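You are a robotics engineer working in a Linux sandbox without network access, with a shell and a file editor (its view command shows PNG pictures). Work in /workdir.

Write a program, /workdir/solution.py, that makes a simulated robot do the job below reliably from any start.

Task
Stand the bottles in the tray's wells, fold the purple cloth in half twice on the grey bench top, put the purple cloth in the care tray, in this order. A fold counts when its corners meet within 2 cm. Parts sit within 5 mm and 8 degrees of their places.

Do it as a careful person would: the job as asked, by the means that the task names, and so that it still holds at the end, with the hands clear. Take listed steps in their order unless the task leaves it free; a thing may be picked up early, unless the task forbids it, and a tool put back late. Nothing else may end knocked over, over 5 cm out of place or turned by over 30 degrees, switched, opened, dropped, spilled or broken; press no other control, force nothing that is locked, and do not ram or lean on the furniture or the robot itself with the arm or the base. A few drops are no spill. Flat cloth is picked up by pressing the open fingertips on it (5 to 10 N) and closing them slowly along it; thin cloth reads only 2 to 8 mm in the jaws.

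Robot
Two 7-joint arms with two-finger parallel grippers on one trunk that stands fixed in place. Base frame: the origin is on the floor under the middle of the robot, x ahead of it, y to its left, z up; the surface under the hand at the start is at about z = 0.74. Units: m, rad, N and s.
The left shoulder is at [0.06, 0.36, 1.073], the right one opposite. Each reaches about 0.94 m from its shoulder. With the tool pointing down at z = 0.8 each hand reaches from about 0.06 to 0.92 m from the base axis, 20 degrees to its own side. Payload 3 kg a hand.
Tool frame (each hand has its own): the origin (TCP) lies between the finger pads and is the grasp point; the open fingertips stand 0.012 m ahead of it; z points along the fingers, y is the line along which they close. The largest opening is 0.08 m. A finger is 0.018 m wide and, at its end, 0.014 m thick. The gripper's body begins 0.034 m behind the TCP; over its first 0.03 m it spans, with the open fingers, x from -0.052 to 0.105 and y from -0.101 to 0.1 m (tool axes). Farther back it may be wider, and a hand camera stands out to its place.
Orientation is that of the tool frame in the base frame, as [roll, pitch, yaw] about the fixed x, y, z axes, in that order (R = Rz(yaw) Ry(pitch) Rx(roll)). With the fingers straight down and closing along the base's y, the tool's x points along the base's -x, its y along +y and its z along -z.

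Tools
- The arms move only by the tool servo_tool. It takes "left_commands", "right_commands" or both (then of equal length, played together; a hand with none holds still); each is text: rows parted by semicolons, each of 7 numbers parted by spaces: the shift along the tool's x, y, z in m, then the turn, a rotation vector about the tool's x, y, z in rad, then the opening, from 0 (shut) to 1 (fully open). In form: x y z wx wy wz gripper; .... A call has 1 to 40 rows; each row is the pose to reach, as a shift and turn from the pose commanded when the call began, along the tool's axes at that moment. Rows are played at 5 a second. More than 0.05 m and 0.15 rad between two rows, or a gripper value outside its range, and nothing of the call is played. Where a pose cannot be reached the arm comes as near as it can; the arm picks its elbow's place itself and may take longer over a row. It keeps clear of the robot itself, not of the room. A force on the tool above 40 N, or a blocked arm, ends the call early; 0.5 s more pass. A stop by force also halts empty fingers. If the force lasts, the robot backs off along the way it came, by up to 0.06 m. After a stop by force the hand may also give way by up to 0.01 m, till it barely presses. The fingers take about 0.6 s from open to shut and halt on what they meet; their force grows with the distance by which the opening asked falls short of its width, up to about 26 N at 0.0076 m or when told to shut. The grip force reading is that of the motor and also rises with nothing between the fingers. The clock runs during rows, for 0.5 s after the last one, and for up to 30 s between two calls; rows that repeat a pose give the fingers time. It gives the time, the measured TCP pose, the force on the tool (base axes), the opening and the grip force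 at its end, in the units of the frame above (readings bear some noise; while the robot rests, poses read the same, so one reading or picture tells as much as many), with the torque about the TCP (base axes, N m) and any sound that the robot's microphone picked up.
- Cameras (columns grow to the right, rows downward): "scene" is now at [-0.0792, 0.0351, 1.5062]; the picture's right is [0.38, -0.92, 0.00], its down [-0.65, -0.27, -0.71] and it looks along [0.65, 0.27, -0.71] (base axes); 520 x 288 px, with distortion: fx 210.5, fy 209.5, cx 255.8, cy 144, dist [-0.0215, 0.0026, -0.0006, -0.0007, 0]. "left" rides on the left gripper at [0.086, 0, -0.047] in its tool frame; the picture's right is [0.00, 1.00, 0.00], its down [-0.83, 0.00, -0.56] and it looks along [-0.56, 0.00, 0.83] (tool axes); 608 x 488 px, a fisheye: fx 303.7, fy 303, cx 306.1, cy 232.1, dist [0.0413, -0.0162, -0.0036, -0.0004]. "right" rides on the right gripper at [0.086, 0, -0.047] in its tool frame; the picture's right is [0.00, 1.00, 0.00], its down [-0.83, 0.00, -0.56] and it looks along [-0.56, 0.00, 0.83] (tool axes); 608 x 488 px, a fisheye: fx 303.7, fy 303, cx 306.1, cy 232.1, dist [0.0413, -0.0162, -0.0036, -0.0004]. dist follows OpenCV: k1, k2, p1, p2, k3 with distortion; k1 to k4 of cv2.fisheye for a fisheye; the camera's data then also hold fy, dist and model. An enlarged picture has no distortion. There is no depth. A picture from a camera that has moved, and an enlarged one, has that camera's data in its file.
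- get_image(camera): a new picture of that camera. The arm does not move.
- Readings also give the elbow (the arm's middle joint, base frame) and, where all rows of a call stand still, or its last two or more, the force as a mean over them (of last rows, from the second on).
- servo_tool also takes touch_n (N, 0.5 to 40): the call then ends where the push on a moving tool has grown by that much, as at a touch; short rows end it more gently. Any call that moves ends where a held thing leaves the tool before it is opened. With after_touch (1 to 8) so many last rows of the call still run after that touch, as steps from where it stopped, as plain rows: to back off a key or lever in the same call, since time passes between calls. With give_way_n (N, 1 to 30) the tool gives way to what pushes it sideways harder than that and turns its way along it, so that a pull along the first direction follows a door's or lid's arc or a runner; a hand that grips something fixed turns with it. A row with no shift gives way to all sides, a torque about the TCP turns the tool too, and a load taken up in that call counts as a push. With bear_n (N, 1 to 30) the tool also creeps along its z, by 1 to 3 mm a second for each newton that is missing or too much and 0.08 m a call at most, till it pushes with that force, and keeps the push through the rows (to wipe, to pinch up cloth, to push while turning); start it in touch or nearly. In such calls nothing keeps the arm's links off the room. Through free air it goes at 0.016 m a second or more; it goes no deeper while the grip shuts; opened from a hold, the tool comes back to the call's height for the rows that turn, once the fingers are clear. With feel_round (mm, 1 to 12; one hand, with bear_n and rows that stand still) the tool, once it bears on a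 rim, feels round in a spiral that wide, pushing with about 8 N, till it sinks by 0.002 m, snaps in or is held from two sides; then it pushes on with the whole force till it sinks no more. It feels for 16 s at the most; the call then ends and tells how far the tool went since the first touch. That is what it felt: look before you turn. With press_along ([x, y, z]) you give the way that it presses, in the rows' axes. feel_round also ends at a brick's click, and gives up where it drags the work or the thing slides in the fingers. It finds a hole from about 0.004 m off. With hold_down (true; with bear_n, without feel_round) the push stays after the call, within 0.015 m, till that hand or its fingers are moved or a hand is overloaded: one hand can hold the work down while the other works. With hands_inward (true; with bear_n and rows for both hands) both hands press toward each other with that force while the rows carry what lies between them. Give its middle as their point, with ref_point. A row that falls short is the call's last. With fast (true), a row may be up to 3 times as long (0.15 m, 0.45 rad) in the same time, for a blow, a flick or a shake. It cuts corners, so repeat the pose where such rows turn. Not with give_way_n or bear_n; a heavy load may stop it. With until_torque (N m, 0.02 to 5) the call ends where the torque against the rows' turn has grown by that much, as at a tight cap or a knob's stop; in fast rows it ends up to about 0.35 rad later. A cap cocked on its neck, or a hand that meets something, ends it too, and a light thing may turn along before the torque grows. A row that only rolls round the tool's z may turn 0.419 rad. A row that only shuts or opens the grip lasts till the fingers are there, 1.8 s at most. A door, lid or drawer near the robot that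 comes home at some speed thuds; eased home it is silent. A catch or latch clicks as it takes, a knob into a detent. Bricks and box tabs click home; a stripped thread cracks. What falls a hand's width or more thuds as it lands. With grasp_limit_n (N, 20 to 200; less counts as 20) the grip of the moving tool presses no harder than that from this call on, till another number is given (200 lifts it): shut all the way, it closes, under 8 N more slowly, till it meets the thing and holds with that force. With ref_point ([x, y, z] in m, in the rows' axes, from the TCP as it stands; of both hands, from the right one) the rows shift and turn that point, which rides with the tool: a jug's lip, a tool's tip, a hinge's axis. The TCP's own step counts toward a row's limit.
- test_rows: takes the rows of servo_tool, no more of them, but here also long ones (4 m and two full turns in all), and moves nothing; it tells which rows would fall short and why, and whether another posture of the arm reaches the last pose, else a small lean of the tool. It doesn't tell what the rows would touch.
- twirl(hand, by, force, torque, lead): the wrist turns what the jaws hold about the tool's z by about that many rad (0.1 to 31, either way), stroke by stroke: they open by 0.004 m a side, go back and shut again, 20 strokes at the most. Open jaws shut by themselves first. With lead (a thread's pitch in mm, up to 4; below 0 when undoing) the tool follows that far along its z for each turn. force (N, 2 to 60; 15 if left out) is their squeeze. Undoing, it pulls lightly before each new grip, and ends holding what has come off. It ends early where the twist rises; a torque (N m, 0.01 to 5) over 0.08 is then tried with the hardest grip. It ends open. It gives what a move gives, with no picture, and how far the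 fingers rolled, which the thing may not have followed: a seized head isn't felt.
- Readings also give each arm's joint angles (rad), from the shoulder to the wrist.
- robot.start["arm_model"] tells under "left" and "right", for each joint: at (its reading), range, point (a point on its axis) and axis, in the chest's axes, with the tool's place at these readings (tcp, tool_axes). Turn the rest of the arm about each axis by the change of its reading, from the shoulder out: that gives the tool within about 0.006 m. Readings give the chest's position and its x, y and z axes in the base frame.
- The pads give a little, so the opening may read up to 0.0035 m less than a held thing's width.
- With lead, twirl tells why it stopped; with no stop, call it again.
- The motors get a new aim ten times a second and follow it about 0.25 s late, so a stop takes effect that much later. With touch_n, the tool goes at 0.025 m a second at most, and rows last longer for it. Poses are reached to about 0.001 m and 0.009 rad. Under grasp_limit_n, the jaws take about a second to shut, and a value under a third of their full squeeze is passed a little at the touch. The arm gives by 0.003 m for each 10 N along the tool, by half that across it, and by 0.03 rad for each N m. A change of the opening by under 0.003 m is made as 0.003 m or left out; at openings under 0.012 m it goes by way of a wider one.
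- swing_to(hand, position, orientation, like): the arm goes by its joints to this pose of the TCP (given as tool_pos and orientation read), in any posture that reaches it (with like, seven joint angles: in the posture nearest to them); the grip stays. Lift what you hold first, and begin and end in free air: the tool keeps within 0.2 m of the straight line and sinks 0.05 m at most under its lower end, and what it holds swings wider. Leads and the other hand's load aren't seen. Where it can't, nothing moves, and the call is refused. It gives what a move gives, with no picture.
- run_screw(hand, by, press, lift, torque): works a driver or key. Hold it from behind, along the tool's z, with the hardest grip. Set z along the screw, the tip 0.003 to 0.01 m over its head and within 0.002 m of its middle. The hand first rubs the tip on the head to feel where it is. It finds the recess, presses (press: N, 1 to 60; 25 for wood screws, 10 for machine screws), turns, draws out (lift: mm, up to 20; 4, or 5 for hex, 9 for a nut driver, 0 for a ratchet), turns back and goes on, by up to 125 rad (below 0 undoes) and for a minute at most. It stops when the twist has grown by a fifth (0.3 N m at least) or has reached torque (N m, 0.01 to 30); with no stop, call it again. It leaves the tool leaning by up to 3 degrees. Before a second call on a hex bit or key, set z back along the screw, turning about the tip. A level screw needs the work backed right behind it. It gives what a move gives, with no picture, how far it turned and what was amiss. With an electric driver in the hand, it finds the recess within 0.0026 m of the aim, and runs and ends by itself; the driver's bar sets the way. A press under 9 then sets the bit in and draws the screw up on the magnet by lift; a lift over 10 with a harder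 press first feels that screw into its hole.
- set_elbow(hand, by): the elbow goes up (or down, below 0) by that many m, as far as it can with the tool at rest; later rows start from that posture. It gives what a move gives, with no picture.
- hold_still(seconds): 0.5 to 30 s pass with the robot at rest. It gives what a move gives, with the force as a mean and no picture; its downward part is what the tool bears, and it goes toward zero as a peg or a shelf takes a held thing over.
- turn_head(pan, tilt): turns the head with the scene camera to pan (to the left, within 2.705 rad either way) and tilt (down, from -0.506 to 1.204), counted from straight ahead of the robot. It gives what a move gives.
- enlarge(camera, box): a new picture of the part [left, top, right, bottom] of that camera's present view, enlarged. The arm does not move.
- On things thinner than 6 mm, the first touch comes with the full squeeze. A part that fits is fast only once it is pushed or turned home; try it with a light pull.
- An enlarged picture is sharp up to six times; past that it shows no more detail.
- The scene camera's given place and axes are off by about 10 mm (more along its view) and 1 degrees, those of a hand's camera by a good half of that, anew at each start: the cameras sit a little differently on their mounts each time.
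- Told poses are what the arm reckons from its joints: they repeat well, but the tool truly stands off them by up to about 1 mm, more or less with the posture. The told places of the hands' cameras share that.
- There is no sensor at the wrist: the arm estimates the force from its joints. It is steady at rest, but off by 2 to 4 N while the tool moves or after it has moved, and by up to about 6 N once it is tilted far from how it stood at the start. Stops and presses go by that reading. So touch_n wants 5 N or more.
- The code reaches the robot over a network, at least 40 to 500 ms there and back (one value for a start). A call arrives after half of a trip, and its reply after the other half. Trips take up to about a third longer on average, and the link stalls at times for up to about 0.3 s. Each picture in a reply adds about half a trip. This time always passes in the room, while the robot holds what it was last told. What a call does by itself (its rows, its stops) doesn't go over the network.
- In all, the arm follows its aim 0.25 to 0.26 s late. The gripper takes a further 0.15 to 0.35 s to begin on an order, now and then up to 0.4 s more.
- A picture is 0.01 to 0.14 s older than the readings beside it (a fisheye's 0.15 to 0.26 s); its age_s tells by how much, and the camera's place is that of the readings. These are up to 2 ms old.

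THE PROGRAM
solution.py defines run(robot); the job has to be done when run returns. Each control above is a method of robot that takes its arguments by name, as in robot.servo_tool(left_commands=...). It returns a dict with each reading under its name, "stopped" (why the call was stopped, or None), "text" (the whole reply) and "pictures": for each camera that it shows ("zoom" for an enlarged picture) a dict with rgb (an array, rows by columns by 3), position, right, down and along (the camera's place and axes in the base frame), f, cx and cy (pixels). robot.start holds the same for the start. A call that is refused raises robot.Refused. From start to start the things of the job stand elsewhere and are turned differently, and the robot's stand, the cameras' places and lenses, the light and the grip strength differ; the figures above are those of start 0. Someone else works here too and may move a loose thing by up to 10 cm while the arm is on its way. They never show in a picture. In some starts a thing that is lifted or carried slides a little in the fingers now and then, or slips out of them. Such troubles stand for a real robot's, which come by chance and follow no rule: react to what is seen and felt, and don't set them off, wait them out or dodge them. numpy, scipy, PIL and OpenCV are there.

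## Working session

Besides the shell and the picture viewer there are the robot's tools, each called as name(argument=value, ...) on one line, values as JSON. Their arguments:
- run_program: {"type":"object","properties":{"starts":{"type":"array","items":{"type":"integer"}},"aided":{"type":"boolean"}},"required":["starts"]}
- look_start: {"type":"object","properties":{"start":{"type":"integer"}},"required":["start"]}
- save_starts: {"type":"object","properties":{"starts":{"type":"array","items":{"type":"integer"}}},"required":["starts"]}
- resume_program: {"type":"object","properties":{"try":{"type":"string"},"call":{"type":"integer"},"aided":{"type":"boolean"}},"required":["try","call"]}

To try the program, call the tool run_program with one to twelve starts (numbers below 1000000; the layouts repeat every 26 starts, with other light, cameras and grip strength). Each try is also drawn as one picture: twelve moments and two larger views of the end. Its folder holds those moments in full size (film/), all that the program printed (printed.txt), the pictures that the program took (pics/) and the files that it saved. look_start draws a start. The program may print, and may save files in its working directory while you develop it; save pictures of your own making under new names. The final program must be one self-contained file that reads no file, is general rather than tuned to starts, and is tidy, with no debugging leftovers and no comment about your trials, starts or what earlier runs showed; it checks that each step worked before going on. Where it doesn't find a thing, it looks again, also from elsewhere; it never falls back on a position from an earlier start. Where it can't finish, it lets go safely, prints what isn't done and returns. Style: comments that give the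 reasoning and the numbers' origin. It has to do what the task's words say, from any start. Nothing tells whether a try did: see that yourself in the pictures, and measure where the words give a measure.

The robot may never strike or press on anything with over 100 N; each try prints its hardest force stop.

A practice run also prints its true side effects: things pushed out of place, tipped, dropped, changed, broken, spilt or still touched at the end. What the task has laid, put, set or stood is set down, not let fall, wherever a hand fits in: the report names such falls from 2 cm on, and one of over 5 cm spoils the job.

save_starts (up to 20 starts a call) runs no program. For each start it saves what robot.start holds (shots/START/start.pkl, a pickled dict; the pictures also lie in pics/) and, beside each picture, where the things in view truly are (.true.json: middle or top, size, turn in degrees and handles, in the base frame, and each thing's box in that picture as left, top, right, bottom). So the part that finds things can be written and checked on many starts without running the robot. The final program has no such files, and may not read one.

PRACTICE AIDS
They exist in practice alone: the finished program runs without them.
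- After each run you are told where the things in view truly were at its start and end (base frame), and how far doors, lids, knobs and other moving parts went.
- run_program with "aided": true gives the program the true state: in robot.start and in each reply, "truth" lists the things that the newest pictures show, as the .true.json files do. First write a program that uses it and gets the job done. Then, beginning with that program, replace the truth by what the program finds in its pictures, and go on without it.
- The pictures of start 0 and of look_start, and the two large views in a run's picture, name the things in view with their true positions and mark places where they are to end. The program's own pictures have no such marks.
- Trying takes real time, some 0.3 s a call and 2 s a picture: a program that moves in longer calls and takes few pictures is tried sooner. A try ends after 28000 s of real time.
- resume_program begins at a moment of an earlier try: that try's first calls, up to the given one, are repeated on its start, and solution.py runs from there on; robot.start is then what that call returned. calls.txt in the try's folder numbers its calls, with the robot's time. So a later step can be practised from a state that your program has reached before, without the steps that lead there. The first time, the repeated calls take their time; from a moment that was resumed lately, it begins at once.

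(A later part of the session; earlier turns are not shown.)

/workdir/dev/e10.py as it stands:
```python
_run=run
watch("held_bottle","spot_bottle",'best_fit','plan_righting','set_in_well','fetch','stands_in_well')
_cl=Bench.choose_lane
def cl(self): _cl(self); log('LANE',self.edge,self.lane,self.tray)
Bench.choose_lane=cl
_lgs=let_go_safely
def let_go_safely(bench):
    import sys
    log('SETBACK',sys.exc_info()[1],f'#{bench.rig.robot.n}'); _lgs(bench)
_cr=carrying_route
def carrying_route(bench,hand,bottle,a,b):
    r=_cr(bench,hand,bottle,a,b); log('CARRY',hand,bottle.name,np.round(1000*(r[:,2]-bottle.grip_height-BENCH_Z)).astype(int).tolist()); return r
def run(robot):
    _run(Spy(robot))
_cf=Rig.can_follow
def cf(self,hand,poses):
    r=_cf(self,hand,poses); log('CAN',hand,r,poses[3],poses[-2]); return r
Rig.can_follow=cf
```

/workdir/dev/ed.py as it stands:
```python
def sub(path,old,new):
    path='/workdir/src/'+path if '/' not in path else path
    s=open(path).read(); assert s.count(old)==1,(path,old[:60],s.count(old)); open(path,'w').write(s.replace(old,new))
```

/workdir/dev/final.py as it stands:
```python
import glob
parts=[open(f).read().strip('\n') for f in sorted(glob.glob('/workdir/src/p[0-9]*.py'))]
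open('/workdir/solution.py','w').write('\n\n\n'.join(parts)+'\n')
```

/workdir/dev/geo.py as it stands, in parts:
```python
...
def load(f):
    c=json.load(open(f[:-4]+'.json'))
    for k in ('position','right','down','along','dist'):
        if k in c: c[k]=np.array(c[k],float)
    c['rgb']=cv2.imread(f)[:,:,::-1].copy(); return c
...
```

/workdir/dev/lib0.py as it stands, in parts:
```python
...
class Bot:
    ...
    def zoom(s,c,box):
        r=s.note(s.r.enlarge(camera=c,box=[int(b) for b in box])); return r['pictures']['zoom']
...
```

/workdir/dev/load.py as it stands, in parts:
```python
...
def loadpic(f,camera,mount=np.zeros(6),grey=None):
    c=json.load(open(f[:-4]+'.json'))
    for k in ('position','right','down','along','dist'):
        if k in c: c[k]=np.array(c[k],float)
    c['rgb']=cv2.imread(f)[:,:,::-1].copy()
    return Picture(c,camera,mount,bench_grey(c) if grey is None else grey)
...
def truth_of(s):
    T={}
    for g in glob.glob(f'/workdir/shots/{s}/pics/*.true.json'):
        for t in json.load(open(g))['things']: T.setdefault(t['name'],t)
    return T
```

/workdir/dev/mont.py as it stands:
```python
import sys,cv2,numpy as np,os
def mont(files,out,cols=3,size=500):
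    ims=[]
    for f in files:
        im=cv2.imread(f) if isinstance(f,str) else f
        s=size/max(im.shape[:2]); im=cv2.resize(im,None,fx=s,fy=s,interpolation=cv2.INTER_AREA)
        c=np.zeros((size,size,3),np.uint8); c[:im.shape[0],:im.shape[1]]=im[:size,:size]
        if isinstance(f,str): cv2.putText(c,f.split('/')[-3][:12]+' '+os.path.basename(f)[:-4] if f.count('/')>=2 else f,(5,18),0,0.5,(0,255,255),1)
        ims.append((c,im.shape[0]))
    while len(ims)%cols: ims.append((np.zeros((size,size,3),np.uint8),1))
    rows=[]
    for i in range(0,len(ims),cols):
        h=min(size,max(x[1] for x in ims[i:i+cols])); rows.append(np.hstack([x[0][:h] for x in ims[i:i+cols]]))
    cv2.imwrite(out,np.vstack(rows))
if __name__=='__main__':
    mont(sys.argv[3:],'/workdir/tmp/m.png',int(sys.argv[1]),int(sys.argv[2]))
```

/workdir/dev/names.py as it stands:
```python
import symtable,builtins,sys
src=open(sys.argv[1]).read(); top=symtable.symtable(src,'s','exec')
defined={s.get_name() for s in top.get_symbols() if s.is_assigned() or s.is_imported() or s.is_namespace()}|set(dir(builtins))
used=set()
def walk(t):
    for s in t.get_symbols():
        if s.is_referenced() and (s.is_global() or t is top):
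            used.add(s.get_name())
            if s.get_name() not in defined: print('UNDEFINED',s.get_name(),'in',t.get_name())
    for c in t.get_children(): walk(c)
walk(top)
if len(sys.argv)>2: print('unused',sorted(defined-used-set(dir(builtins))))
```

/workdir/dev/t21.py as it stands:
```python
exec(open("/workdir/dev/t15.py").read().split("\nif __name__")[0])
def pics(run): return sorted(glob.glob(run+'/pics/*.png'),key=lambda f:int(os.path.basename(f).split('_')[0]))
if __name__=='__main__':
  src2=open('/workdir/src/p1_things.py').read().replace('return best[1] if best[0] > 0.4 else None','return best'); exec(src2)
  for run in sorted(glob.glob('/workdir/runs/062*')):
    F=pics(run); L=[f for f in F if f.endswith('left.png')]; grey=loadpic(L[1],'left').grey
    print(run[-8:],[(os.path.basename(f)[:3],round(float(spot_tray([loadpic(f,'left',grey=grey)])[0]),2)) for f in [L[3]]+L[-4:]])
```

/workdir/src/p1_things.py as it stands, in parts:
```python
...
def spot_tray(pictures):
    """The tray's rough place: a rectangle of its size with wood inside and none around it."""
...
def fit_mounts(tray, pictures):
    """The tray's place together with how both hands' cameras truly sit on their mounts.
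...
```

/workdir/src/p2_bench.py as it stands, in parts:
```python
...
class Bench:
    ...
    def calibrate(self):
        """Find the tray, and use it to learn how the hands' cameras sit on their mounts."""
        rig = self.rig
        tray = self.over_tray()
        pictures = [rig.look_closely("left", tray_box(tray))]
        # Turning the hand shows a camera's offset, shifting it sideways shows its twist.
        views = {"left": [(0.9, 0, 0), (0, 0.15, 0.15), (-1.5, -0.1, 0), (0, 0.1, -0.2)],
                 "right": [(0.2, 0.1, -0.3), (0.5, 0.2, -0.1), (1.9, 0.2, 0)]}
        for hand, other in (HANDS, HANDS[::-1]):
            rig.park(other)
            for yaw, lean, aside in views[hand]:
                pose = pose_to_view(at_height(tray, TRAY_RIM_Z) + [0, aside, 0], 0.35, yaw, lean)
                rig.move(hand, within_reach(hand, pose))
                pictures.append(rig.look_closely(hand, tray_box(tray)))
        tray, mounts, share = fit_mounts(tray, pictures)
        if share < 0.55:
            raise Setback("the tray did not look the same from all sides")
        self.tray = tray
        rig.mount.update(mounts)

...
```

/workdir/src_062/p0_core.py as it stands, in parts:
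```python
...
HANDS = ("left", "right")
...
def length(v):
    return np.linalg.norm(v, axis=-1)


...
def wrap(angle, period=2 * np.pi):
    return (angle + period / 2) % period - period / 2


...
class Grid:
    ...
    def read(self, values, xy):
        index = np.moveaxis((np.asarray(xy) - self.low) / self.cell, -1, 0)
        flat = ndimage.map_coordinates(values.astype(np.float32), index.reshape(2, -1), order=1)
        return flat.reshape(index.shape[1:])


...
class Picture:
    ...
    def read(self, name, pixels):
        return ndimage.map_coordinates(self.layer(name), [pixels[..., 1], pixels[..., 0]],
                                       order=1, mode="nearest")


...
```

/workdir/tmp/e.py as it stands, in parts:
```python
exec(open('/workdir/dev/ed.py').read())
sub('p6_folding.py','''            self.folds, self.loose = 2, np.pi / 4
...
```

View /workdir/tmp/m.png

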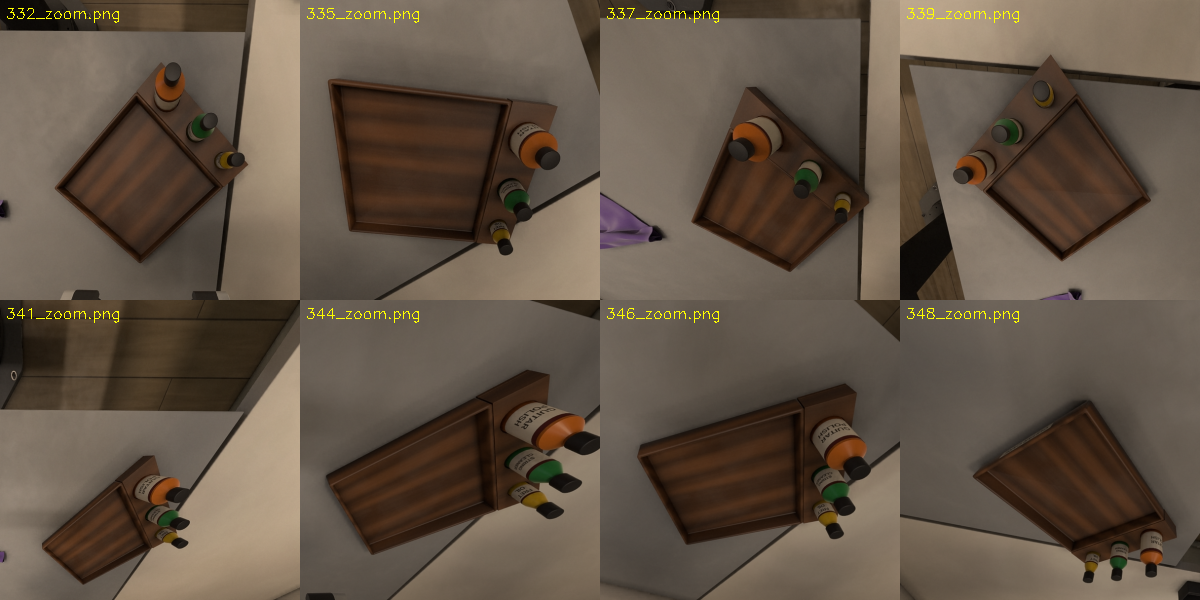

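```bash
cd /workdir && cat > dev/t30.py <<'EOF'
exec(open("/workdir/dev/t28.py").read().split("\nif __name__")[0])
for run in sorted(glob.glob('/workdir/runs/062*'))[:12]:
    s=int(run.split('start')[1]); T=truth_of(s%26); t=T['care tray']; tray=np.r_[t['centre'][:2],np.radians(t['yaw'])]
    F=[f for f in pics(run) if '/000_' not in f]
    grey={h:loadpic([f for f in F if f.endswith(h+'.png')][0],h).grey for h in HANDS}
    P=[loadpic(f,h,grey=grey[h]) for f,h in zip([f for f in F if 'zoom' in f][:8],['left']*5+['right']*3)]
    rough=spot_tray([loadpic([f for f in F if f.endswith('left.png')][2],'left',grey=grey['left'])])
    out=[]
    for g in (rough,tray+[0.008,-0.008,0.09],tray+[0,0,np.pi/2],tray+[0.04,0,0]):
        tr,m,sh=fit_mounts(g,P); out.append('%.2f(%.1f,%.1f)'%(sh,1000*length(tr[:2]-tray[:2]),np.degrees(wrap(tr[2]-tray[2]))))
    print(s,*out,flush=True)
EOF
python3 dev/t30.py
```

```text
100 0.86(0.2,0.4) 0.86(0.2,0.4) 0.17(40.8,-87.4) 0.17(49.0,177.6)
101 0.86(0.6,-0.2) 0.86(0.6,-0.2) 0.08(18.1,-93.0) 0.21(52.9,-2.9)
102 0.89(0.6,-0.4) 0.89(0.6,-0.4) 0.10(20.9,-89.0) 0.26(54.7,-0.3)
103 0.88(0.4,-0.5) 0.88(0.4,-0.5) 0.16(14.9,90.3) 0.29(32.7,179.2)
104 0.83(0.8,0.2) 0.83(0.8,0.2) 0.13(23.9,89.4) 0.27(44.3,0.2)
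105 0.87(0.9,-0.2) 0.88(0.9,-0.2) 0.14(21.5,-90.2) 0.28(59.5,-2.7)
106 0.80(0.8,-0.1) 0.78(0.8,-0.1) 0.11(35.0,94.4) 0.09(26.4,-0.6)
107 0.82(1.0,0.1) 0.87(1.0,0.1) 0.14(16.2,-89.4) 0.35(56.5,0.8)
108 0.79(0.8,-0.1) 0.78(0.8,-0.1) 0.13(12.8,-90.7) 0.14(49.0,1.9)
109 0.88(0.8,-0.1) 0.88(0.8,-0.1) 0.11(35.9,92.8) 0.25(49.4,179.7)
110 0.86(2.4,0.1) 0.86(2.4,0.1) 0.12(3.2,87.0) 0.28(52.9,179.8)
111 0.86(1.3,-0.3) 0.86(1.3,-0.3) 0.12(17.5,91.2) 0.19(19.1,0.4)
```

```bash
cd /workdir && python3 - <<'EOF'
exec(open('/workdir/dev/ed.py').read())
sub('p2_bench.py','''        if share < 0.55:
''','''        # A true fit has a share of 0.8, or of 0.5 if bottles hide the wells; a false one, 0.35 at most.
        if share < 0.42:
''')
EOF
python3 dev/final.py; cp solution.py final_063.py; dev/mk.sh h2.py e10.py
```

```text
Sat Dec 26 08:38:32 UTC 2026
```

resume_program(try="062_start108", call=217, aided=true)

```text
start 108: the program ran to its end; ended at 1545 s after 531 calls; force stops 0; side effects: none; picture: runs/064_start108/film.png
truly, at the start (base frame, m): care tray middle [0.582, 0.48, 0.755], turned 46.0 degrees; polish bottle middle [0.729, -0.016, 0.795], turned -20.0 degrees; cleaner bottle middle [0.568, -0.066, 0.789], turned -22.0 degrees; oil bottle middle [0.543, -0.001, 0.783], turned -48.0 degrees; purple cloth middle [0.604, 0.191, 0.754], its own corners [[0.493, 0.191, 0.741], [0.535, 0.116, 0.741], [0.644, 0.181, 0.743], [0.65, 0.269, 0.741]], 27% lying open; tray top [0.602, 0.46, 0.745], turned 46.0 degrees; red plug middle [0.481, -0.125, 0.746], turned -90.0 degrees; red lead middle [0.581, -0.145, 0.743]; red plug middle [0.481, -0.165, 0.746], turned -90.0 degrees; yellow plug middle [0.481, -0.21, 0.746], turned -90.0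 degrees; yellow lead middle [0.58, -0.23, 0.743]; yellow plug middle [0.481, -0.25, 0.746], turned -90.0 degrees
truly, at the end (base frame, m): care tray middle [0.582, 0.48, 0.755], turned 46.0 degrees; polish bottle middle [0.456, 0.507, 0.8], turned -27.0 degrees; cleaner bottle middle [0.506, 0.56, 0.794], turned -4.0 degrees; oil bottle middle [0.554, 0.608, 0.788], turned -19.0 degrees; purple cloth middle [0.601, 0.463, 0.748], its own corners [[0.609, 0.365, 0.756], [0.599, 0.373, 0.751], [0.599, 0.368, 0.752], [0.605, 0.364, 0.756]], 27% lying open; grey bench top top [0.699, -0.367, 0.74], turned -90.0 degrees; tray top [0.602, 0.46, 0.745], turned 46.0 degrees; blue plug middle [0.481, -0.62, 0.746], turned -90.0 degrees; blue plug middle [0.481, -0.66, 0.746], turned -90.0 degrees; orange lead middle [0.46, -0.46, 0.743]; green plug middle [0.481, -0.705, 0.746], turned -90.0 degrees; green plug middle [0.481, -0.745, 0.746], turned -90.0 degrees; blue lead middle [0.58, -0.64, 0.743]; teal block middle [0.435, -0.83, 0.77], turned -90.0 degrees; tape tray middle [0.22, 0.724, 0.757], turned 0.0 degrees; orange plug middle [0.44, -0.361, 0.746], turned 180.0 degrees
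Done.
```

```bash
cd /workdir && grep -E "^(spread|fetch|shove|pull_hem|fold_s|stow|Setback)" runs/064_start108/log.txt | cut -c1-70; cat > dev/t31.py <<'EOF'
import glob,json,os,subprocess,sys
os.chdir(glob.glob('/workdir/runs/'+sys.argv[1])[0]+'/pics')
F=sorted(glob.glob('*zoom.png'),key=lambda f:int(f.split('_')[0]))
K=[f for f in F if json.load(open(f[:-3]+'json'))['position'][2]>1.08 and int(f.split('_')[0])>int(sys.argv[2])]
print(len(K)); subprocess.run(['python3','/workdir/dev/mont.py','8','160']+K)
EOF
python3 dev/t31.py 064_start108 340
```

```text
spread ([0.655 0.073 0.768 0.162 0.093 0.   ]) -> None
spread ([ 0.64   0.075  0.768  0.181 -0.127  0.   ]) -> None
spread ([ 0.648  0.082  0.768  0.197 -0.133  0.   ]) -> None
shove ([0.574 0.087], [0.542 0.072], -1.4662) -> None
spread ([0.615 0.085 0.768 0.175 0.086 0.   ]) -> None
shove ([0.519 0.087], [0.542 0.072], -1.5393) -> None
spread ([ 0.526  0.151  0.768  0.192 -1.297  0.   ]) -> None
spread ([0.64  0.079 0.768 0.199 0.07  0.   ]) -> None
spread ([0.417 0.097 0.768 0.203 0.005 0.   ]) -> None
spread ([ 0.54  -0.041  0.768  0.181 -1.527  0.   ]) -> None
spread ([ 0.565 -0.041  0.768  0.195 -1.54   0.   ]) -> None
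spread ([ 0.55  -0.046  0.768  0.215 -1.51   0.   ]) -> None
pull_hem_to_edge ([[ 0.42   0.218] [ 0.413 -0.067]]) -> None
fold_sheet ([[ 0.334  0.216] [ 0.336 -0.069]]) -> 0.0217
spread ([ 0.489  0.067  0.768  0.239 -0.025  0.   ]) -> None
pull_hem_to_edge ([[ 0.506  0.215] [ 0.49  -0.065]]) -> None
fold_sheet ([[ 0.336  0.22 ] [ 0.334 -0.068]]) -> 0.0049
shove ([0.434 0.062], [0.512 0.072], -1.4906, 1.4906) -> None
shove ([0.457 0.072], [0.427 0.072], -0.0000, 0.0208) -> None
fold_strip ([[ 0.338  0.143] [ 0.337 -0.004] [ 0.64   0.006] [ 0.622  
shove ([0.578 0.066], [0.445 0.072], 1.9960, -0.4252) -> None
shove ([0.445 0.068], [0.425 0.072], -0.0112, 1.5820) -> None
stow ([0.329 0.072]) -> None
26
```

View /workdir/tmp/m.png

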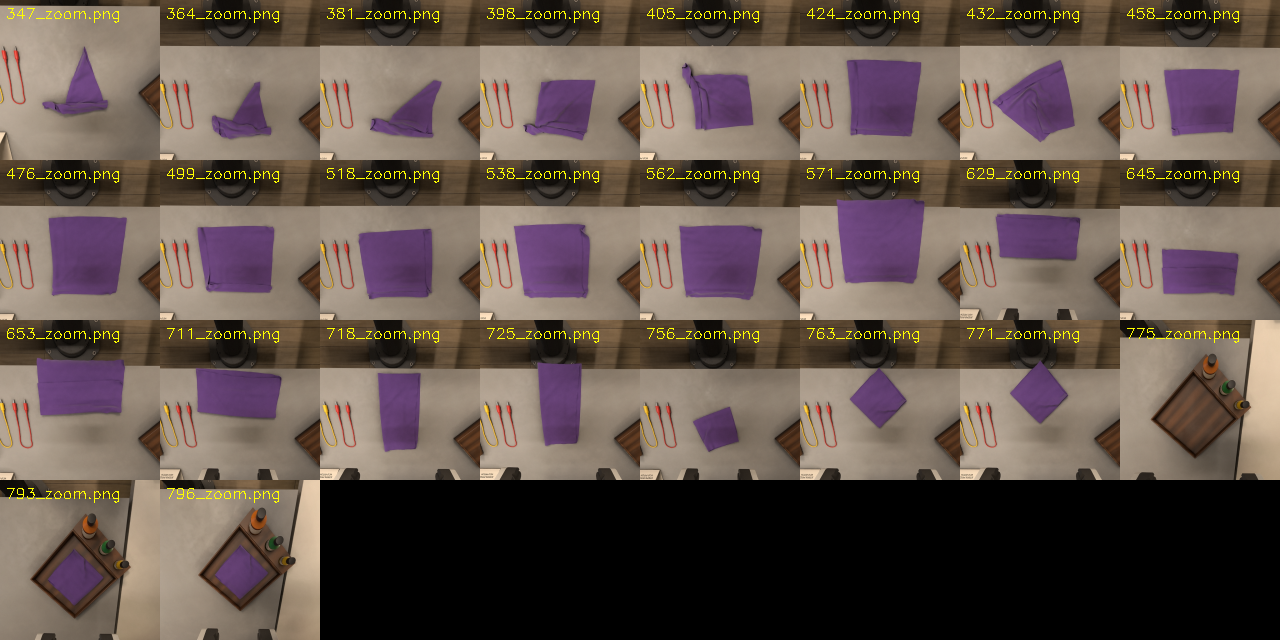

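```bash
cd /workdir && python3 dev/final.py; python3 dev/names.py solution.py x; awk 'length>110' solution.py | wc -l; cmp solution.py final_063.py; rm -rf src_065; cp -r src src_065; grep -n -i "truth\|open(\|debug\|start [0-9]" solution.py | head
```

```text
unused ['run']
0
```

run_program(starts=[112,113,114,115,116,117,118,119,120,121,122,123])

```text
start 112: the program ran to its end; ended at 635 s after 291 calls; force stops 0; side effects: none; picture: runs/065_start112/film.png
truly, at the start (base frame, m): care tray middle [0.601, 0.406, 0.755], turned -7.0 degrees; polish bottle middle [0.44, -0.143, 0.795], turned 33.0 degrees; cleaner bottle middle [0.544, -0.14, 0.789], turned -28.0 degrees; oil bottle middle [0.342, 0.064, 0.783], turned -58.0 degrees; purple cloth middle [0.601, 0.074, 0.758], its own corners [[0.528, 0.1, 0.741], [0.544, 0.006, 0.745], [0.625, 0.083, 0.778], [0.545, 0.163, 0.741]], 24% lying open; grey bench top top [0.649, -0.467, 0.74], turned -90.0 degrees; tray top [0.598, 0.379, 0.745], turned -7.0 degrees; red lead middle [0.531, -0.245, 0.743]; red plug middle [0.431, -0.225, 0.746], turned -90.0 degrees; red plug middle [0.431, -0.265, 0.746], turned -90.0 degrees; yellow plug middle [0.431, -0.31, 0.746], turned -90.0 degrees; yellow lead middle [0.53, -0.33, 0.743]; yellow plug middle [0.431, -0.35, 0.746], turned -90.0 degrees
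truly, at the end (base frame, m): care tray middle [0.602, 0.406, 0.755], turned -7.0 degrees; polish bottle middle [0.549, 0.523, 0.8], turned 24.0 degrees; cleaner bottle middle [0.618, 0.514, 0.794], turned -24.0 degrees; oil bottle middle [0.688, 0.507, 0.788], turned -56.0 degrees; purple cloth middle [0.595, 0.383, 0.75], its own corners [[0.654, 0.3, 0.746], [0.654, 0.31, 0.75], [0.652, 0.306, 0.749], [0.645, 0.307, 0.748]], 26% lying open; tray top [0.599, 0.379, 0.745], turned -7.0 degrees; orange lead middle [0.41, -0.56, 0.743]; orange plug middle [0.39, -0.46, 0.746], turned -180.0 degrees; orange plug middle [0.43, -0.46, 0.746], turned -180.0 degrees; modular synthesizer middle [0.57, -0.535, 0.772], turned -90.0 degrees; blue plug middle [0.431, -0.72, 0.746], turned -90.0 degrees; blue plug middle [0.431, -0.76, 0.746], turned -90.0 degrees; blue lead middle [0.53, -0.74, 0.743]; tape tray middle [0.17, 0.624, 0.757], turned 0.0 degrees; green plug middle [0.431, -0.805, 0.746], turned -90.0 degrees; yellow plug middle [0.431, -0.35, 0.746], turned -90.0 degrees
Done.

start 113: the program ran to its end; ended at 567 s after 266 calls; force stops 0; side effects: none; picture: runs/065_start113/film.png
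truly, at the start (base frame, m): care tray middle [0.534, 0.387, 0.755], turned -177.0 degrees; polish bottle middle [0.636, -0.074, 0.795], turned 171.0 degrees; cleaner bottle middle [0.877, -0.048, 0.789], turned -47.0 degrees; oil bottle middle [0.571, -0.078, 0.783], turned -123.0 degrees; purple cloth middle [0.658, 0.113, 0.757], its own corners [[0.565, 0.127, 0.753], [0.604, 0.03, 0.742], [0.716, 0.108, 0.741], [0.608, 0.162, 0.746]], 24% lying open; tray top [0.533, 0.415, 0.745], turned -177.0 degrees; red plug middle [0.531, -0.225, 0.746], turned -90.0 degrees; red lead middle [0.631, -0.245, 0.743]; red plug middle [0.531, -0.265, 0.746], turned -90.0 degrees; yellow plug middle [0.531, -0.31, 0.746], turned -90.0 degrees; yellow lead middle [0.63, -0.33, 0.743]; yellow plug middle [0.531, -0.35, 0.746], turned -90.0 degrees; orange plug middle [0.53, -0.46, 0.746], turned -180.0 degrees; orange plug middle [0.49, -0.46, 0.746], turned -180.0 degrees
truly, at the end (base frame, m): care tray middle [0.534, 0.387, 0.755], turned -177.0 degrees; polish bottle middle [0.608, 0.281, 0.8], turned 177.0 degrees; cleaner bottle middle [0.535, 0.278, 0.794], turned 51.0 degrees; oil bottle middle [0.467, 0.276, 0.788], turned -128.0 degrees; purple cloth middle [0.532, 0.416, 0.749], its own corners [[0.462, 0.482, 0.748], [0.461, 0.477, 0.751], [0.45, 0.484, 0.746], [0.466, 0.481, 0.747]], 26% lying open; grey bench top top [0.749, -0.467, 0.74], turned -90.0 degrees; tray top [0.533, 0.415, 0.745], turned -177.0 degrees; tape tray middle [0.27, 0.624, 0.757], turned 0.0 degrees; orange lead middle [0.51, -0.56, 0.743]; orange plug middle [0.49, -0.46, 0.746], turned -180.0 degrees; orange plug middle [0.53, -0.46, 0.746], turned -180.0 degrees; blue plug middle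 [0.531, -0.72, 0.746], turned -90.0 degrees; blue plug middle [0.531, -0.76, 0.746], turned -90.0 degrees; modular synthesizer middle [0.67, -0.535, 0.772], turned -90.0 degrees; green plug middle [0.531, -0.805, 0.746], turned -90.0 degrees; yellow plug middle [0.531, -0.35, 0.746], turned -90.0 degrees
Done.

start 114: the program ran to its end; ended at 1024 s after 427 calls; force stops 0; side effects: none; picture: runs/065_start114/film.png
truly, at the start (base frame, m): care tray middle [0.622, 0.476, 0.755], turned 178.0 degrees; polish bottle middle [0.69, -0.098, 0.795], turned -179.0 degrees; cleaner bottle middle [0.478, -0.072, 0.789], turned -130.0 degrees; oil bottle middle [0.843, 0.002, 0.783], turned -165.0 degrees; purple cloth middle [0.621, 0.142, 0.758], its own corners [[0.54, 0.174, 0.742], [0.549, 0.081, 0.744], [0.678, 0.146, 0.762], [0.614, 0.243, 0.741]], 23% lying open; tray top [0.622, 0.504, 0.745], turned 178.0 degrees; orange lead middle [0.51, -0.56, 0.743]; orange plug middle [0.49, -0.461, 0.746], turned 180.0 degrees; orange plug middle [0.53, -0.461, 0.746], turned -180.0 degrees; tape tray middle [0.27, 0.624, 0.757], turned 0.0 degrees; blue plug middle [0.531, -0.72, 0.746], turned -90.0 degrees; modular synthesizer middle [0.67, -0.535, 0.772], turned -90.0 degrees; blue plug middle [0.531, -0.76, 0.746], turned -90.0 degrees; yellow plug middle [0.531, -0.35, 0.746], turned -90.0 degrees; green plug middle [0.531, -0.805, 0.746], turned -90.0 degrees; yellow plug middle [0.531, -0.31, 0.746], turned -90.0 degrees
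truly, at the end (base frame, m): care tray middle [0.622, 0.476, 0.755], turned 178.0 degrees; polish bottle middle [0.687, 0.364, 0.8], turned -176.0 degrees; cleaner bottle middle [0.616, 0.367, 0.794], turned -130.0 degrees; oil bottle middle [0.547, 0.369, 0.788], turned -139.0 degrees; purple cloth middle [0.623, 0.5, 0.748], its own corners [[0.557, 0.571, 0.759], [0.551, 0.561, 0.757], [0.55, 0.569, 0.749], [0.553, 0.566, 0.751]], 26% lying open; tray top [0.622, 0.504, 0.745], turned 178.0 degrees; tape tray middle [0.27, 0.624, 0.757], turned 0.0 degrees; orange lead middle [0.51, -0.56, 0.743]; orange plug middle [0.49, -0.461, 0.746], turned 180.0 degrees; orange plug middle [0.53, -0.461, 0.746], turned -180.0 degrees; blue plug middle [0.531, -0.72, 0.746], turned -90.0 degrees; blue plug middle [0.531, -0.76, 0.746], turned -90.0 degrees; modular synthesizer middle [0.67, -0.535, 0.772], turned -90.0 degrees; green plug middle [0.531, -0.805, 0.746], turned -90.0 degrees; yellow plug middle [0.531, -0.35, 0.746], turned -90.0 degrees
Done.

start 115: the program ran to its end; ended at 926 s after 361 calls; force stops 0; side effects: none; picture: runs/065_start115/film.png
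truly, at the start (base frame, m): care tray middle [0.597, 0.374, 0.755], turned 126.0 degrees; polish bottle middle [0.794, -0.14, 0.795], turned -57.0 degrees; cleaner bottle middle [0.403, -0.096, 0.789], turned -129.0 degrees; oil bottle middle [0.697, -0.316, 0.783], turned -111.0 degrees; purple cloth middle [0.626, 0.109, 0.757], its own corners [[0.556, 0.133, 0.741], [0.53, 0.069, 0.743], [0.661, 0.13, 0.762], [0.576, 0.18, 0.741]], 24% lying open; grey bench top top [0.699, -0.467, 0.74], turned -90.0 degrees; tray top [0.619, 0.391, 0.745], turned 126.0 degrees; red lead middle [0.581, -0.245, 0.743]; red plug middle [0.481, -0.225, 0.746], turned -90.0 degrees; red plug middle [0.481, -0.265, 0.746], turned -90.0 degrees; yellow lead middle [0.58, -0.33, 0.743]; yellow plug middle [0.481, -0.31, 0.746], turned -90.0 degrees; yellow plug middle [0.481, -0.35, 0.746], turned -90.0 degrees
truly, at the end (base frame, m): care tray middle [0.597, 0.374, 0.755], turned 126.0 degrees; polish bottle middle [0.548, 0.254, 0.8], turned -60.0 degrees; cleaner bottle middle [0.505, 0.312, 0.794], turned -140.0 degrees; oil bottle middle [0.466, 0.367, 0.788], turned -129.0 degrees; purple cloth middle [0.619, 0.391, 0.749], its own corners [[0.722, 0.381, 0.749], [0.709, 0.371, 0.748], [0.712, 0.374, 0.751], [0.713, 0.377, 0.754]], 27% lying open; grey bench top top [0.699, -0.467, 0.74], turned -90.0 degrees; tray top [0.619, 0.391, 0.745], turned 126.0 degrees; orange lead middle [0.46, -0.56, 0.743]; orange plug middle [0.44, -0.46, 0.746], turned -180.0 degrees; orange plug middle [0.48, -0.46, 0.746], turned -180.0 degrees; blue plug middle [0.481, -0.72, 0.746], turned -90.0 degrees; tape tray middle [0.22, 0.624, 0.757], turned 0.0 degrees; modular synthesizer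 middle [0.62, -0.535, 0.772], turned -90.0 degrees; blue plug middle [0.481, -0.76, 0.746], turned -90.0 degrees; green plug middle [0.481, -0.805, 0.746], turned -90.0 degrees; yellow plug middle [0.481, -0.35, 0.746], turned -90.0 degrees
Done.

start 116: the program ran to its end; ended at 2060 s after 742 calls; force stops 0; side effects: none; picture: runs/065_start116/film.png
truly, at the start (base frame, m): care tray middle [0.603, 0.379, 0.755], turned -49.0 degrees; polish bottle middle [0.755, -0.209, 0.795], turned -77.0 degrees; cleaner bottle middle [0.639, -0.128, 0.789], turned -73.0 degrees; oil bottle middle [0.793, -0.038, 0.783], turned 134.0 degrees; purple cloth middle [0.654, 0.091, 0.754], its own corners [[0.543, 0.091, 0.741], [0.585, 0.016, 0.741], [0.694, 0.082, 0.743], [0.7, 0.169, 0.741]], 27% lying open; grey bench top top [0.749, -0.467, 0.74], turned -90.0 degrees; tray top [0.582, 0.361, 0.745], turned -49.0 degrees; orange lead middle [0.51, -0.56, 0.743]; orange plug middle [0.49, -0.46, 0.746], turned -180.0 degrees; orange plug middle [0.53, -0.46, 0.746], turned -180.0 degrees; blue plug middle [0.531, -0.72, 0.746], turned -90.0 degrees; blue plug middle [0.531, -0.76, 0.746], turned -90.0 degrees; modular synthesizer middle [0.67, -0.535, 0.772], turned -90.0 degrees; green plug middle [0.531, -0.805, 0.746], turned -90.0 degrees; yellow plug middle [0.531, -0.35, 0.746], turned -90.0 degrees; blue lead middle [0.63, -0.74, 0.743]
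truly, at the end (base frame, m): care tray middle [0.603, 0.379, 0.755], turned -49.0 degrees; polish bottle middle [0.641, 0.503, 0.8], turned -80.0 degrees; cleaner bottle middle [0.687, 0.449, 0.794], turned -82.0 degrees; oil bottle middle [0.733, 0.397, 0.788], turned -114.0 degrees; purple cloth middle [0.585, 0.357, 0.749], its own corners [[0.579, 0.257, 0.75], [0.576, 0.271, 0.754], [0.574, 0.261, 0.754], [0.583, 0.259, 0.749]], 26% lying open; grey bench top top [0.749, -0.467, 0.74], turned -90.0 degrees; tray top [0.582, 0.361, 0.745], turned -49.0 degrees; orange lead middle [0.51, -0.56, 0.743]; tape tray middle [0.27, 0.624, 0.757], turned 0.0 degrees; orange plug middle [0.49, -0.46, 0.746], turned -180.0 degrees; orange plug middle [0.53, -0.46, 0.746], turned -180.0 degrees; blue plug middle [0.531, -0.72, 0.746], turned -90.0 degrees; blue plug middle [0.531, -0.76, 0.746], turned -90.0 degrees; modular synthesizer middle [0.67, -0.535, 0.772], turned -90.0 degrees; green plug middle [0.531, -0.805, 0.746], turned -90.0 degrees; yellow plug middle [0.531, -0.35, 0.746], turned -90.0 degrees
Done.

start 117: the program ran to its end; ended at 480 s after 238 calls; force stops 0; side effects: none; picture: runs/065_start117/film.png
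truly, at the start (base frame, m): care tray middle [0.63, 0.359, 0.755], turned 85.0 degrees; polish bottle middle [0.634, -0.175, 0.795], turned 128.0 degrees; cleaner bottle middle [0.401, -0.099, 0.789], turned 90.0 degrees; oil bottle middle [0.581, -0.111, 0.783], turned -102.0 degrees; purple cloth middle [0.606, 0.112, 0.758], its own corners [[0.507, 0.119, 0.756], [0.539, 0.042, 0.745], [0.638, 0.133, 0.77], [0.572, 0.203, 0.741]], 22% lying open; grey bench top top [0.699, -0.467, 0.74], turned -90.0 degrees; tray top [0.658, 0.357, 0.745], turned 85.0 degrees; red lead middle [0.581, -0.245, 0.743]; red plug middle [0.481, -0.225, 0.746], turned -90.0 degrees; yellow lead middle [0.58, -0.33, 0.743]; red plug middle [0.481, -0.265, 0.746], turned -90.0 degrees; yellow plug middle [0.481, -0.31, 0.746], turned -90.0 degrees
truly, at the end (base frame, m): care tray middle [0.63, 0.359, 0.755], turned 85.0 degrees; polish bottle middle [0.514, 0.302, 0.8], turned 129.0 degrees; cleaner bottle middle [0.52, 0.375, 0.794], turned 121.0 degrees; oil bottle middle [0.527, 0.44, 0.788], turned -154.0 degrees; purple cloth middle [0.662, 0.358, 0.749], its own corners [[0.725, 0.283, 0.748], [0.716, 0.278, 0.749], [0.721, 0.28, 0.753], [0.73, 0.281, 0.746]], 26% lying open; grey bench top top [0.699, -0.467, 0.74], turned -90.0 degrees; tray top [0.658, 0.357, 0.745], turned 85.0 degrees; orange lead middle [0.46, -0.56, 0.743]; orange plug middle [0.44, -0.461, 0.746], turned 180.0 degrees; orange plug middle [0.48, -0.461, 0.746], turned -180.0 degrees; blue plug middle [0.481, -0.72, 0.746], turned -90.0 degrees; tape tray middle [0.22, 0.624, 0.757], turned 0.0 degrees; modular synthesizer middle [0.62, -0.535, 0.772], turned -90.0 degrees; blue plug middle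 [0.481, -0.76, 0.746], turned -90.0 degrees; green plug middle [0.481, -0.805, 0.746], turned -90.0 degrees; yellow plug middle [0.481, -0.35, 0.746], turned -90.0 degrees
Done.

start 118: the program ran to its end; ended at 579 s after 274 calls; force stops 0; side effects: none; picture: runs/065_start118/film.png
truly, at the start (base frame, m): care tray middle [0.556, 0.352, 0.755], turned -103.0 degrees; polish bottle middle [0.499, -0.058, 0.795], turned 70.0 degrees; cleaner bottle middle [0.814, -0.129, 0.789], turned -174.0 degrees; oil bottle middle [0.682, -0.057, 0.783], turned 102.0 degrees; purple cloth middle [0.575, 0.121, 0.756], its own corners [[0.475, 0.118, 0.741], [0.553, 0.063, 0.741], [0.674, 0.123, 0.741], [0.526, 0.202, 0.75]], 26% lying open; grey bench top top [0.649, -0.467, 0.74], turned -90.0 degrees; tray top [0.529, 0.358, 0.745], turned -103.0 degrees; red plug middle [0.431, -0.225, 0.746], turned -90.0 degrees; red lead middle [0.531, -0.245, 0.743]; red plug middle [0.431, -0.265, 0.746], turned -90.0 degrees; yellow plug middle [0.431, -0.31, 0.746], turned -90.0 degrees; yellow lead middle [0.53, -0.33, 0.743]; yellow plug middle [0.431, -0.35, 0.746], turned -90.0 degrees; orange plug middle [0.43, -0.46, 0.746], turned -180.0 degrees; orange plug middle [0.39, -0.46, 0.746], turned -180.0 degrees
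truly, at the end (base frame, m): care tray middle [0.556, 0.352, 0.755], turned -103.0 degrees; polish bottle middle [0.678, 0.393, 0.8], turned 71.0 degrees; cleaner bottle middle [0.664, 0.323, 0.794], turned -142.0 degrees; oil bottle middle [0.647, 0.257, 0.788], turned 137.0 degrees; purple cloth middle [0.527, 0.357, 0.748], its own corners [[0.441, 0.306, 0.748], [0.442, 0.302, 0.748], [0.447, 0.305, 0.752], [0.442, 0.309, 0.752]], 26% lying open; grey bench top top [0.649, -0.467, 0.74], turned -90.0 degrees; tray top [0.529, 0.358, 0.745], turned -103.0 degrees; orange lead middle [0.41, -0.56, 0.743]; orange plug middle [0.39, -0.46, 0.746], turned -180.0 degrees; orange plug middle [0.43, -0.46, 0.746], turned -180.0 degrees; modular synthesizer middle [0.57, -0.535, 0.772], turned -90.0 degrees; blue plug middle [0.431, -0.72, 0.746], turned -90.0 degrees; blue plug middle [0.431, -0.76, 0.746], turned -90.0 degrees; blue lead middle [0.53, -0.74, 0.743]; tape tray middle [0.17, 0.624, 0.757], turned 0.0 degrees; green plug middle [0.431, -0.805, 0.746], turned -90.0 degrees
Done.

start 119: the program ran to its end; ended at 683 s after 300 calls; force stops 0; side effects: none; picture: runs/065_start119/film.png
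truly, at the start (base frame, m): care tray middle [0.596, 0.356, 0.755], turned 113.0 degrees; polish bottle middle [0.49, -0.051, 0.795], turned -71.0 degrees; cleaner bottle middle [0.793, 0.027, 0.789], turned 133.0 degrees; oil bottle middle [0.691, -0.17, 0.783], turned 3.0 degrees; purple cloth middle [0.554, 0.091, 0.754], its own corners [[0.443, 0.091, 0.741], [0.485, 0.016, 0.741], [0.594, 0.081, 0.743], [0.6, 0.169, 0.741]], 27% lying open; grey bench top top [0.649, -0.467, 0.74], turned -90.0 degrees; tray top [0.622, 0.367, 0.745], turned 113.0 degrees; red lead middle [0.531, -0.245, 0.743]; yellow lead middle [0.53, -0.33, 0.743]; red plug middle [0.431, -0.225, 0.746], turned -90.0 degrees; red plug middle [0.431, -0.265, 0.746], turned -90.0 degrees; yellow plug middle [0.431, -0.31, 0.746], turned -90.0 degrees; yellow plug middle [0.431, -0.35, 0.746], turned -90.0 degrees
truly, at the end (base frame, m): care tray middle [0.596, 0.356, 0.755], turned 113.0 degrees; polish bottle middle [0.522, 0.251, 0.8], turned -75.0 degrees; cleaner bottle middle [0.493, 0.317, 0.794], turned 117.0 degrees; oil bottle middle [0.466, 0.379, 0.788], turned -12.0 degrees; purple cloth middle [0.622, 0.37, 0.748], its own corners [[0.719, 0.339, 0.747], [0.712, 0.338, 0.752], [0.713, 0.331, 0.75], [0.71, 0.332, 0.748]], 26% lying open; grey bench top top [0.649, -0.467, 0.74], turned -90.0 degrees; tray top [0.622, 0.367, 0.745], turned 113.0 degrees; orange lead middle [0.41, -0.56, 0.743]; orange plug middle [0.39, -0.461, 0.746], turned 180.0 degrees; orange plug middle [0.43, -0.461, 0.746], turned -180.0 degrees; modular synthesizer middle [0.57, -0.535, 0.772], turned -90.0 degrees; blue plug middle [0.431, -0.72, 0.746], turned -90.0 degrees; blue plug middle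 [0.431, -0.76, 0.746], turned -90.0 degrees; blue lead middle [0.53, -0.74, 0.743]; tape tray middle [0.17, 0.624, 0.757], turned 0.0 degrees; green plug middle [0.431, -0.805, 0.746], turned -90.0 degrees
Done.

start 120: the program ran to its end; ended at 684 s after 319 calls; force stops 0; side effects: none; picture: runs/065_start120/film.png
truly, at the start (base frame, m): care tray middle [0.599, 0.427, 0.755], turned -148.0 degrees; polish bottle middle [0.486, -0.13, 0.795], turned -35.0 degrees; cleaner bottle middle [0.647, -0.069, 0.789], turned -119.0 degrees; oil bottle middle [0.736, 0.112, 0.783], turned 100.0 degrees; purple cloth middle [0.545, 0.129, 0.756], its own corners [[0.457, 0.142, 0.741], [0.477, 0.064, 0.748], [0.567, 0.149, 0.764], [0.498, 0.229, 0.741]], 24% lying open; grey bench top top [0.649, -0.467, 0.74], turned -90.0 degrees; tray top [0.584, 0.451, 0.745], turned -148.0 degrees; red lead middle [0.531, -0.245, 0.743]; yellow lead middle [0.53, -0.33, 0.743]; red plug middle [0.431, -0.225, 0.746], turned -90.0 degrees
truly, at the end (base frame, m): care tray middle [0.599, 0.427, 0.755], turned -148.0 degrees; polish bottle middle [0.716, 0.37, 0.8], turned -31.0 degrees; cleaner bottle middle [0.654, 0.332, 0.794], turned -120.0 degrees; oil bottle middle [0.596, 0.296, 0.788], turned 102.0 degrees; purple cloth middle [0.582, 0.448, 0.75], its own corners [[0.487, 0.472, 0.747], [0.492, 0.471, 0.75], [0.49, 0.476, 0.749], [0.489, 0.473, 0.748]], 26% lying open; tray top [0.584, 0.451, 0.745], turned -148.0 degrees; orange lead middle [0.41, -0.56, 0.743]; orange plug middle [0.39, -0.461, 0.746], turned 180.0 degrees; orange plug middle [0.43, -0.461, 0.746], turned -180.0 degrees; modular synthesizer middle [0.57,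 -0.535, 0.772], turned -90.0 degrees; blue plug middle [0.431, -0.72, 0.746], turned -90.0 degrees; blue plug middle [0.431, -0.76, 0.746], turned -90.0 degrees; blue lead middle [0.53, -0.74, 0.743]; tape tray middle [0.17, 0.624, 0.757], turned 0.0 degrees; green plug middle [0.431, -0.805, 0.746], turned -90.0 degrees; yellow plug middle [0.431, -0.35, 0.746], turned -90.0 degrees
Done.

start 121: the program ran to its end; ended at 671 s after 272 calls; force stops 0; side effects: none; picture: runs/065_start121/film.png
truly, at the start (base frame, m): care tray middle [0.727, 0.613, 0.755], turned -170.0 degrees; polish bottle middle [0.892, -0.002, 0.795], turned 171.0 degrees; cleaner bottle middle [0.777, -0.142, 0.789], turned 41.0 degrees; oil bottle middle [0.68, -0.038, 0.783], turned -117.0 degrees; purple cloth middle [0.688, 0.253, 0.757], its own corners [[0.594, 0.249, 0.754], [0.626, 0.174, 0.741], [0.744, 0.265, 0.741], [0.651, 0.346, 0.741]], 23% lying open; tray top [0.722, 0.64, 0.745], turned -170.0 degrees; red lead middle [0.681, -0.145, 0.743]; red plug middle [0.581, -0.125, 0.746], turned -90.0 degrees; red plug middle [0.581, -0.165, 0.746], turned -90.0 degrees; yellow plug middle [0.581, -0.21, 0.746], turned -90.0 degrees; yellow lead middle [0.68, -0.23, 0.743]; yellow plug middle [0.581, -0.25, 0.746], turned -90.0 degrees; tape tray middle [0.32, 0.724, 0.757], turned 0.0 degrees
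truly, at the end (base frame, m): care tray middle [0.727, 0.613, 0.755], turned -170.0 degrees; polish bottle middle [0.814, 0.517, 0.8], turned 171.0 degrees; cleaner bottle middle [0.743, 0.503, 0.794], turned 36.0 degrees; oil bottle middle [0.676, 0.492, 0.788], turned -118.0 degrees; purple cloth middle [0.728, 0.654, 0.748], its own corners [[0.644, 0.7, 0.747], [0.639, 0.703, 0.748], [0.64, 0.695, 0.755], [0.64, 0.698, 0.746]], 26% lying open; tray top [0.722, 0.64, 0.745], turned -170.0 degrees; tape tray middle [0.32, 0.724, 0.757], turned 0.0 degrees; blue plug middle [0.581, -0.62, 0.746], turned -90.0 degrees; blue plug middle [0.581, -0.66, 0.746], turned -90.0 degrees; orange lead middle [0.56, -0.46, 0.743]; green plug middle [0.581, -0.705, 0.746], turned -90.0 degrees; green plug middle [0.581, -0.745, 0.746], turned -90.0 degrees; teal block middle [0.535, -0.83, 0.77], turned -90.0 degrees; tape case middle [0.15, 0.731, 0.774], turned 6.0 degrees; orange plug middle [0.54, -0.361, 0.746], turned 180.0 degrees
Done.

start 122: the program ran to its end; ended at 598 s after 328 calls; force stops 0; side effects: none; picture: runs/065_start122/film.png
truly, at the start (base frame, m): care tray middle [0.639, 0.429, 0.755], turned 136.0 degrees; polish bottle middle [0.634, -0.099, 0.795], turned -158.0 degrees; cleaner bottle middle [0.842, -0.013, 0.789], turned 169.0 degrees; oil bottle middle [0.525, 0.013, 0.783], turned 164.0 degrees; purple cloth middle [0.545, 0.116, 0.759], its own corners [[0.47, 0.151, 0.755], [0.491, 0.058, 0.745], [0.621, 0.123, 0.745], [0.491, 0.184, 0.741]], 20% lying open; grey bench top top [0.699, -0.417, 0.74], turned -90.0 degrees; tray top [0.658, 0.449, 0.745], turned 136.0 degrees; orange lead middle [0.46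, -0.51, 0.743]; blue plug middle [0.481, -0.67, 0.746], turned -90.0 degrees; orange plug middle [0.44, -0.411, 0.746], turned 180.0 degrees; orange plug middle [0.48, -0.411, 0.746], turned -180.0 degrees; modular synthesizer middle [0.62, -0.485, 0.772], turned -90.0 degrees; blue plug middle [0.481, -0.71, 0.746], turned -90.0 degrees; blue lead middle [0.58, -0.69, 0.743]; green plug middle [0.481, -0.755, 0.746], turned -90.0 degrees; green plug middle [0.481, -0.795, 0.746], turned -90.0 degrees
truly, at the end (base frame, m): care tray middle [0.636, 0.431, 0.755], turned 135.0 degrees; polish bottle middle [0.606, 0.305, 0.8], turned -153.0 degrees; cleaner bottle middle [0.554, 0.355, 0.794], turned 157.0 degrees; oil bottle middle [0.508, 0.403, 0.788], turned -109.0 degrees; purple cloth middle [0.656, 0.457, 0.748], its own corners [[0.754, 0.454, 0.747], [0.754, 0.449, 0.748], [0.754, 0.451, 0.751], [0.754, 0.46, 0.746]], 26% lying open; tray top [0.656, 0.45, 0.745], turned 135.0 degrees; orange lead middle [0.46, -0.51, 0.743]; blue plug middle [0.481, -0.67, 0.746], turned -90.0 degrees; blue plug middle [0.481, -0.71, 0.746], turned -90.0 degrees; orange plug middle [0.44, -0.411, 0.746], turned 180.0 degrees; orange plug middle [0.48, -0.411, 0.746], turned -180.0 degrees; green plug middle [0.481, -0.755, 0.746], turned -90.0 degrees; tape tray middle [0.22, 0.674, 0.757], turned 0.0 degrees; modular synthesizer middle [0.62, -0.485, 0.772], turned -90.0 degrees; blue lead middle [0.58, -0.69, 0.743]; green plug middle [0.481, -0.795, 0.746], turned -90.0 degrees
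Setback: the polish bottle would not go into its well
Done.

start 123: the program ran to its end; ended at 1323 s after 567 calls; force stops 0; side effects: none; picture: runs/065_start123/film.png
truly, at the start (base frame, m): care tray middle [0.659, 0.353, 0.755], turned -3.0 degrees; polish bottle middle [0.733, -0.132, 0.795], turned 137.0 degrees; cleaner bottle middle [0.796, -0.195, 0.789], turned 87.0 degrees; oil bottle middle [0.652, -0.105, 0.783], turned 124.0 degrees; purple cloth middle [0.674, 0.065, 0.757], its own corners [[0.574, 0.066, 0.741], [0.597, -0.003, 0.743], [0.708, 0.102, 0.763], [0.651, 0.163, 0.741]], 24% lying open; grey bench top top [0.749, -0.467, 0.74], turned -90.0 degrees; tray top [0.658, 0.326, 0.745], turned -3.0 degrees; red lead middle [0.631, -0.245, 0.743]; red plug middle [0.531, -0.225, 0.746], turned -90.0 degrees; yellow lead middle [0.63, -0.33, 0.743]; red plug middle [0.531, -0.265, 0.746], turned -90.0 degrees; yellow plug middle [0.531, -0.31, 0.746], turned -90.0 degrees; yellow plug middle [0.531, -0.35, 0.746], turned -90.0 degrees; orange plug middle [0.53, -0.461, 0.746], turned -180.0 degrees; orange plug middle [0.49, -0.461, 0.746], turned 180.0 degrees; modular synthesizer middle [0.67, -0.535, 0.772], turned -90.0 degrees
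truly, at the end (base frame, m): care tray middle [0.66, 0.353, 0.755], turned -3.0 degrees; polish bottle middle [0.599, 0.465, 0.8], turned -13.0 degrees; cleaner bottle middle [0.672, 0.462, 0.794], turned 81.0 degrees; oil bottle middle [0.74, 0.458, 0.788], turned 125.0 degrees; purple cloth middle [0.661, 0.321, 0.748], its own corners [[0.729, 0.249, 0.752], [0.725, 0.25, 0.751], [0.731, 0.252, 0.752], [0.727, 0.253, 0.755]], 26% lying open; grey bench top top [0.749, -0.467, 0.74], turned -90.0 degrees; tray top [0.659, 0.325, 0.745], turned -3.0 degrees; tape tray middle [0.27, 0.624, 0.757], turned 0.0 degrees; orange lead middle [0.51, -0.56, 0.743]; orange plug middle [0.49, -0.461, 0.746], turned 180.0 degrees; orange plug middle [0.53, -0.461, 0.746], turned -180.0 degrees; blue plug middle [0.531, -0.72, 0.746], turned -90.0 degrees; blue plug middle [0.531, -0.76, 0.746], turned -90.0 degrees; modular synthesizer middle [0.67, -0.535, 0.772], turned -90.0 degrees; green plug middle [0.531, -0.805, 0.746], turned -90.0 degrees; yellow plug middle [0.531, -0.35, 0.746], turned -90.0 degrees
Setback: stopped in row 14 (left hand): the held thing left the tool; the commanded pose is now the measured one
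Setback: stopped in row 6 (right hand): the held thing left the tool; the commanded pose is now the measured one
Setback: stopped in row 4 (right hand): the held thing left the tool; the commanded pose is now the measured one
Setback: stopped in row 7 (left hand): the held thing left the tool; the commanded pose is now the measured one
Done.
```

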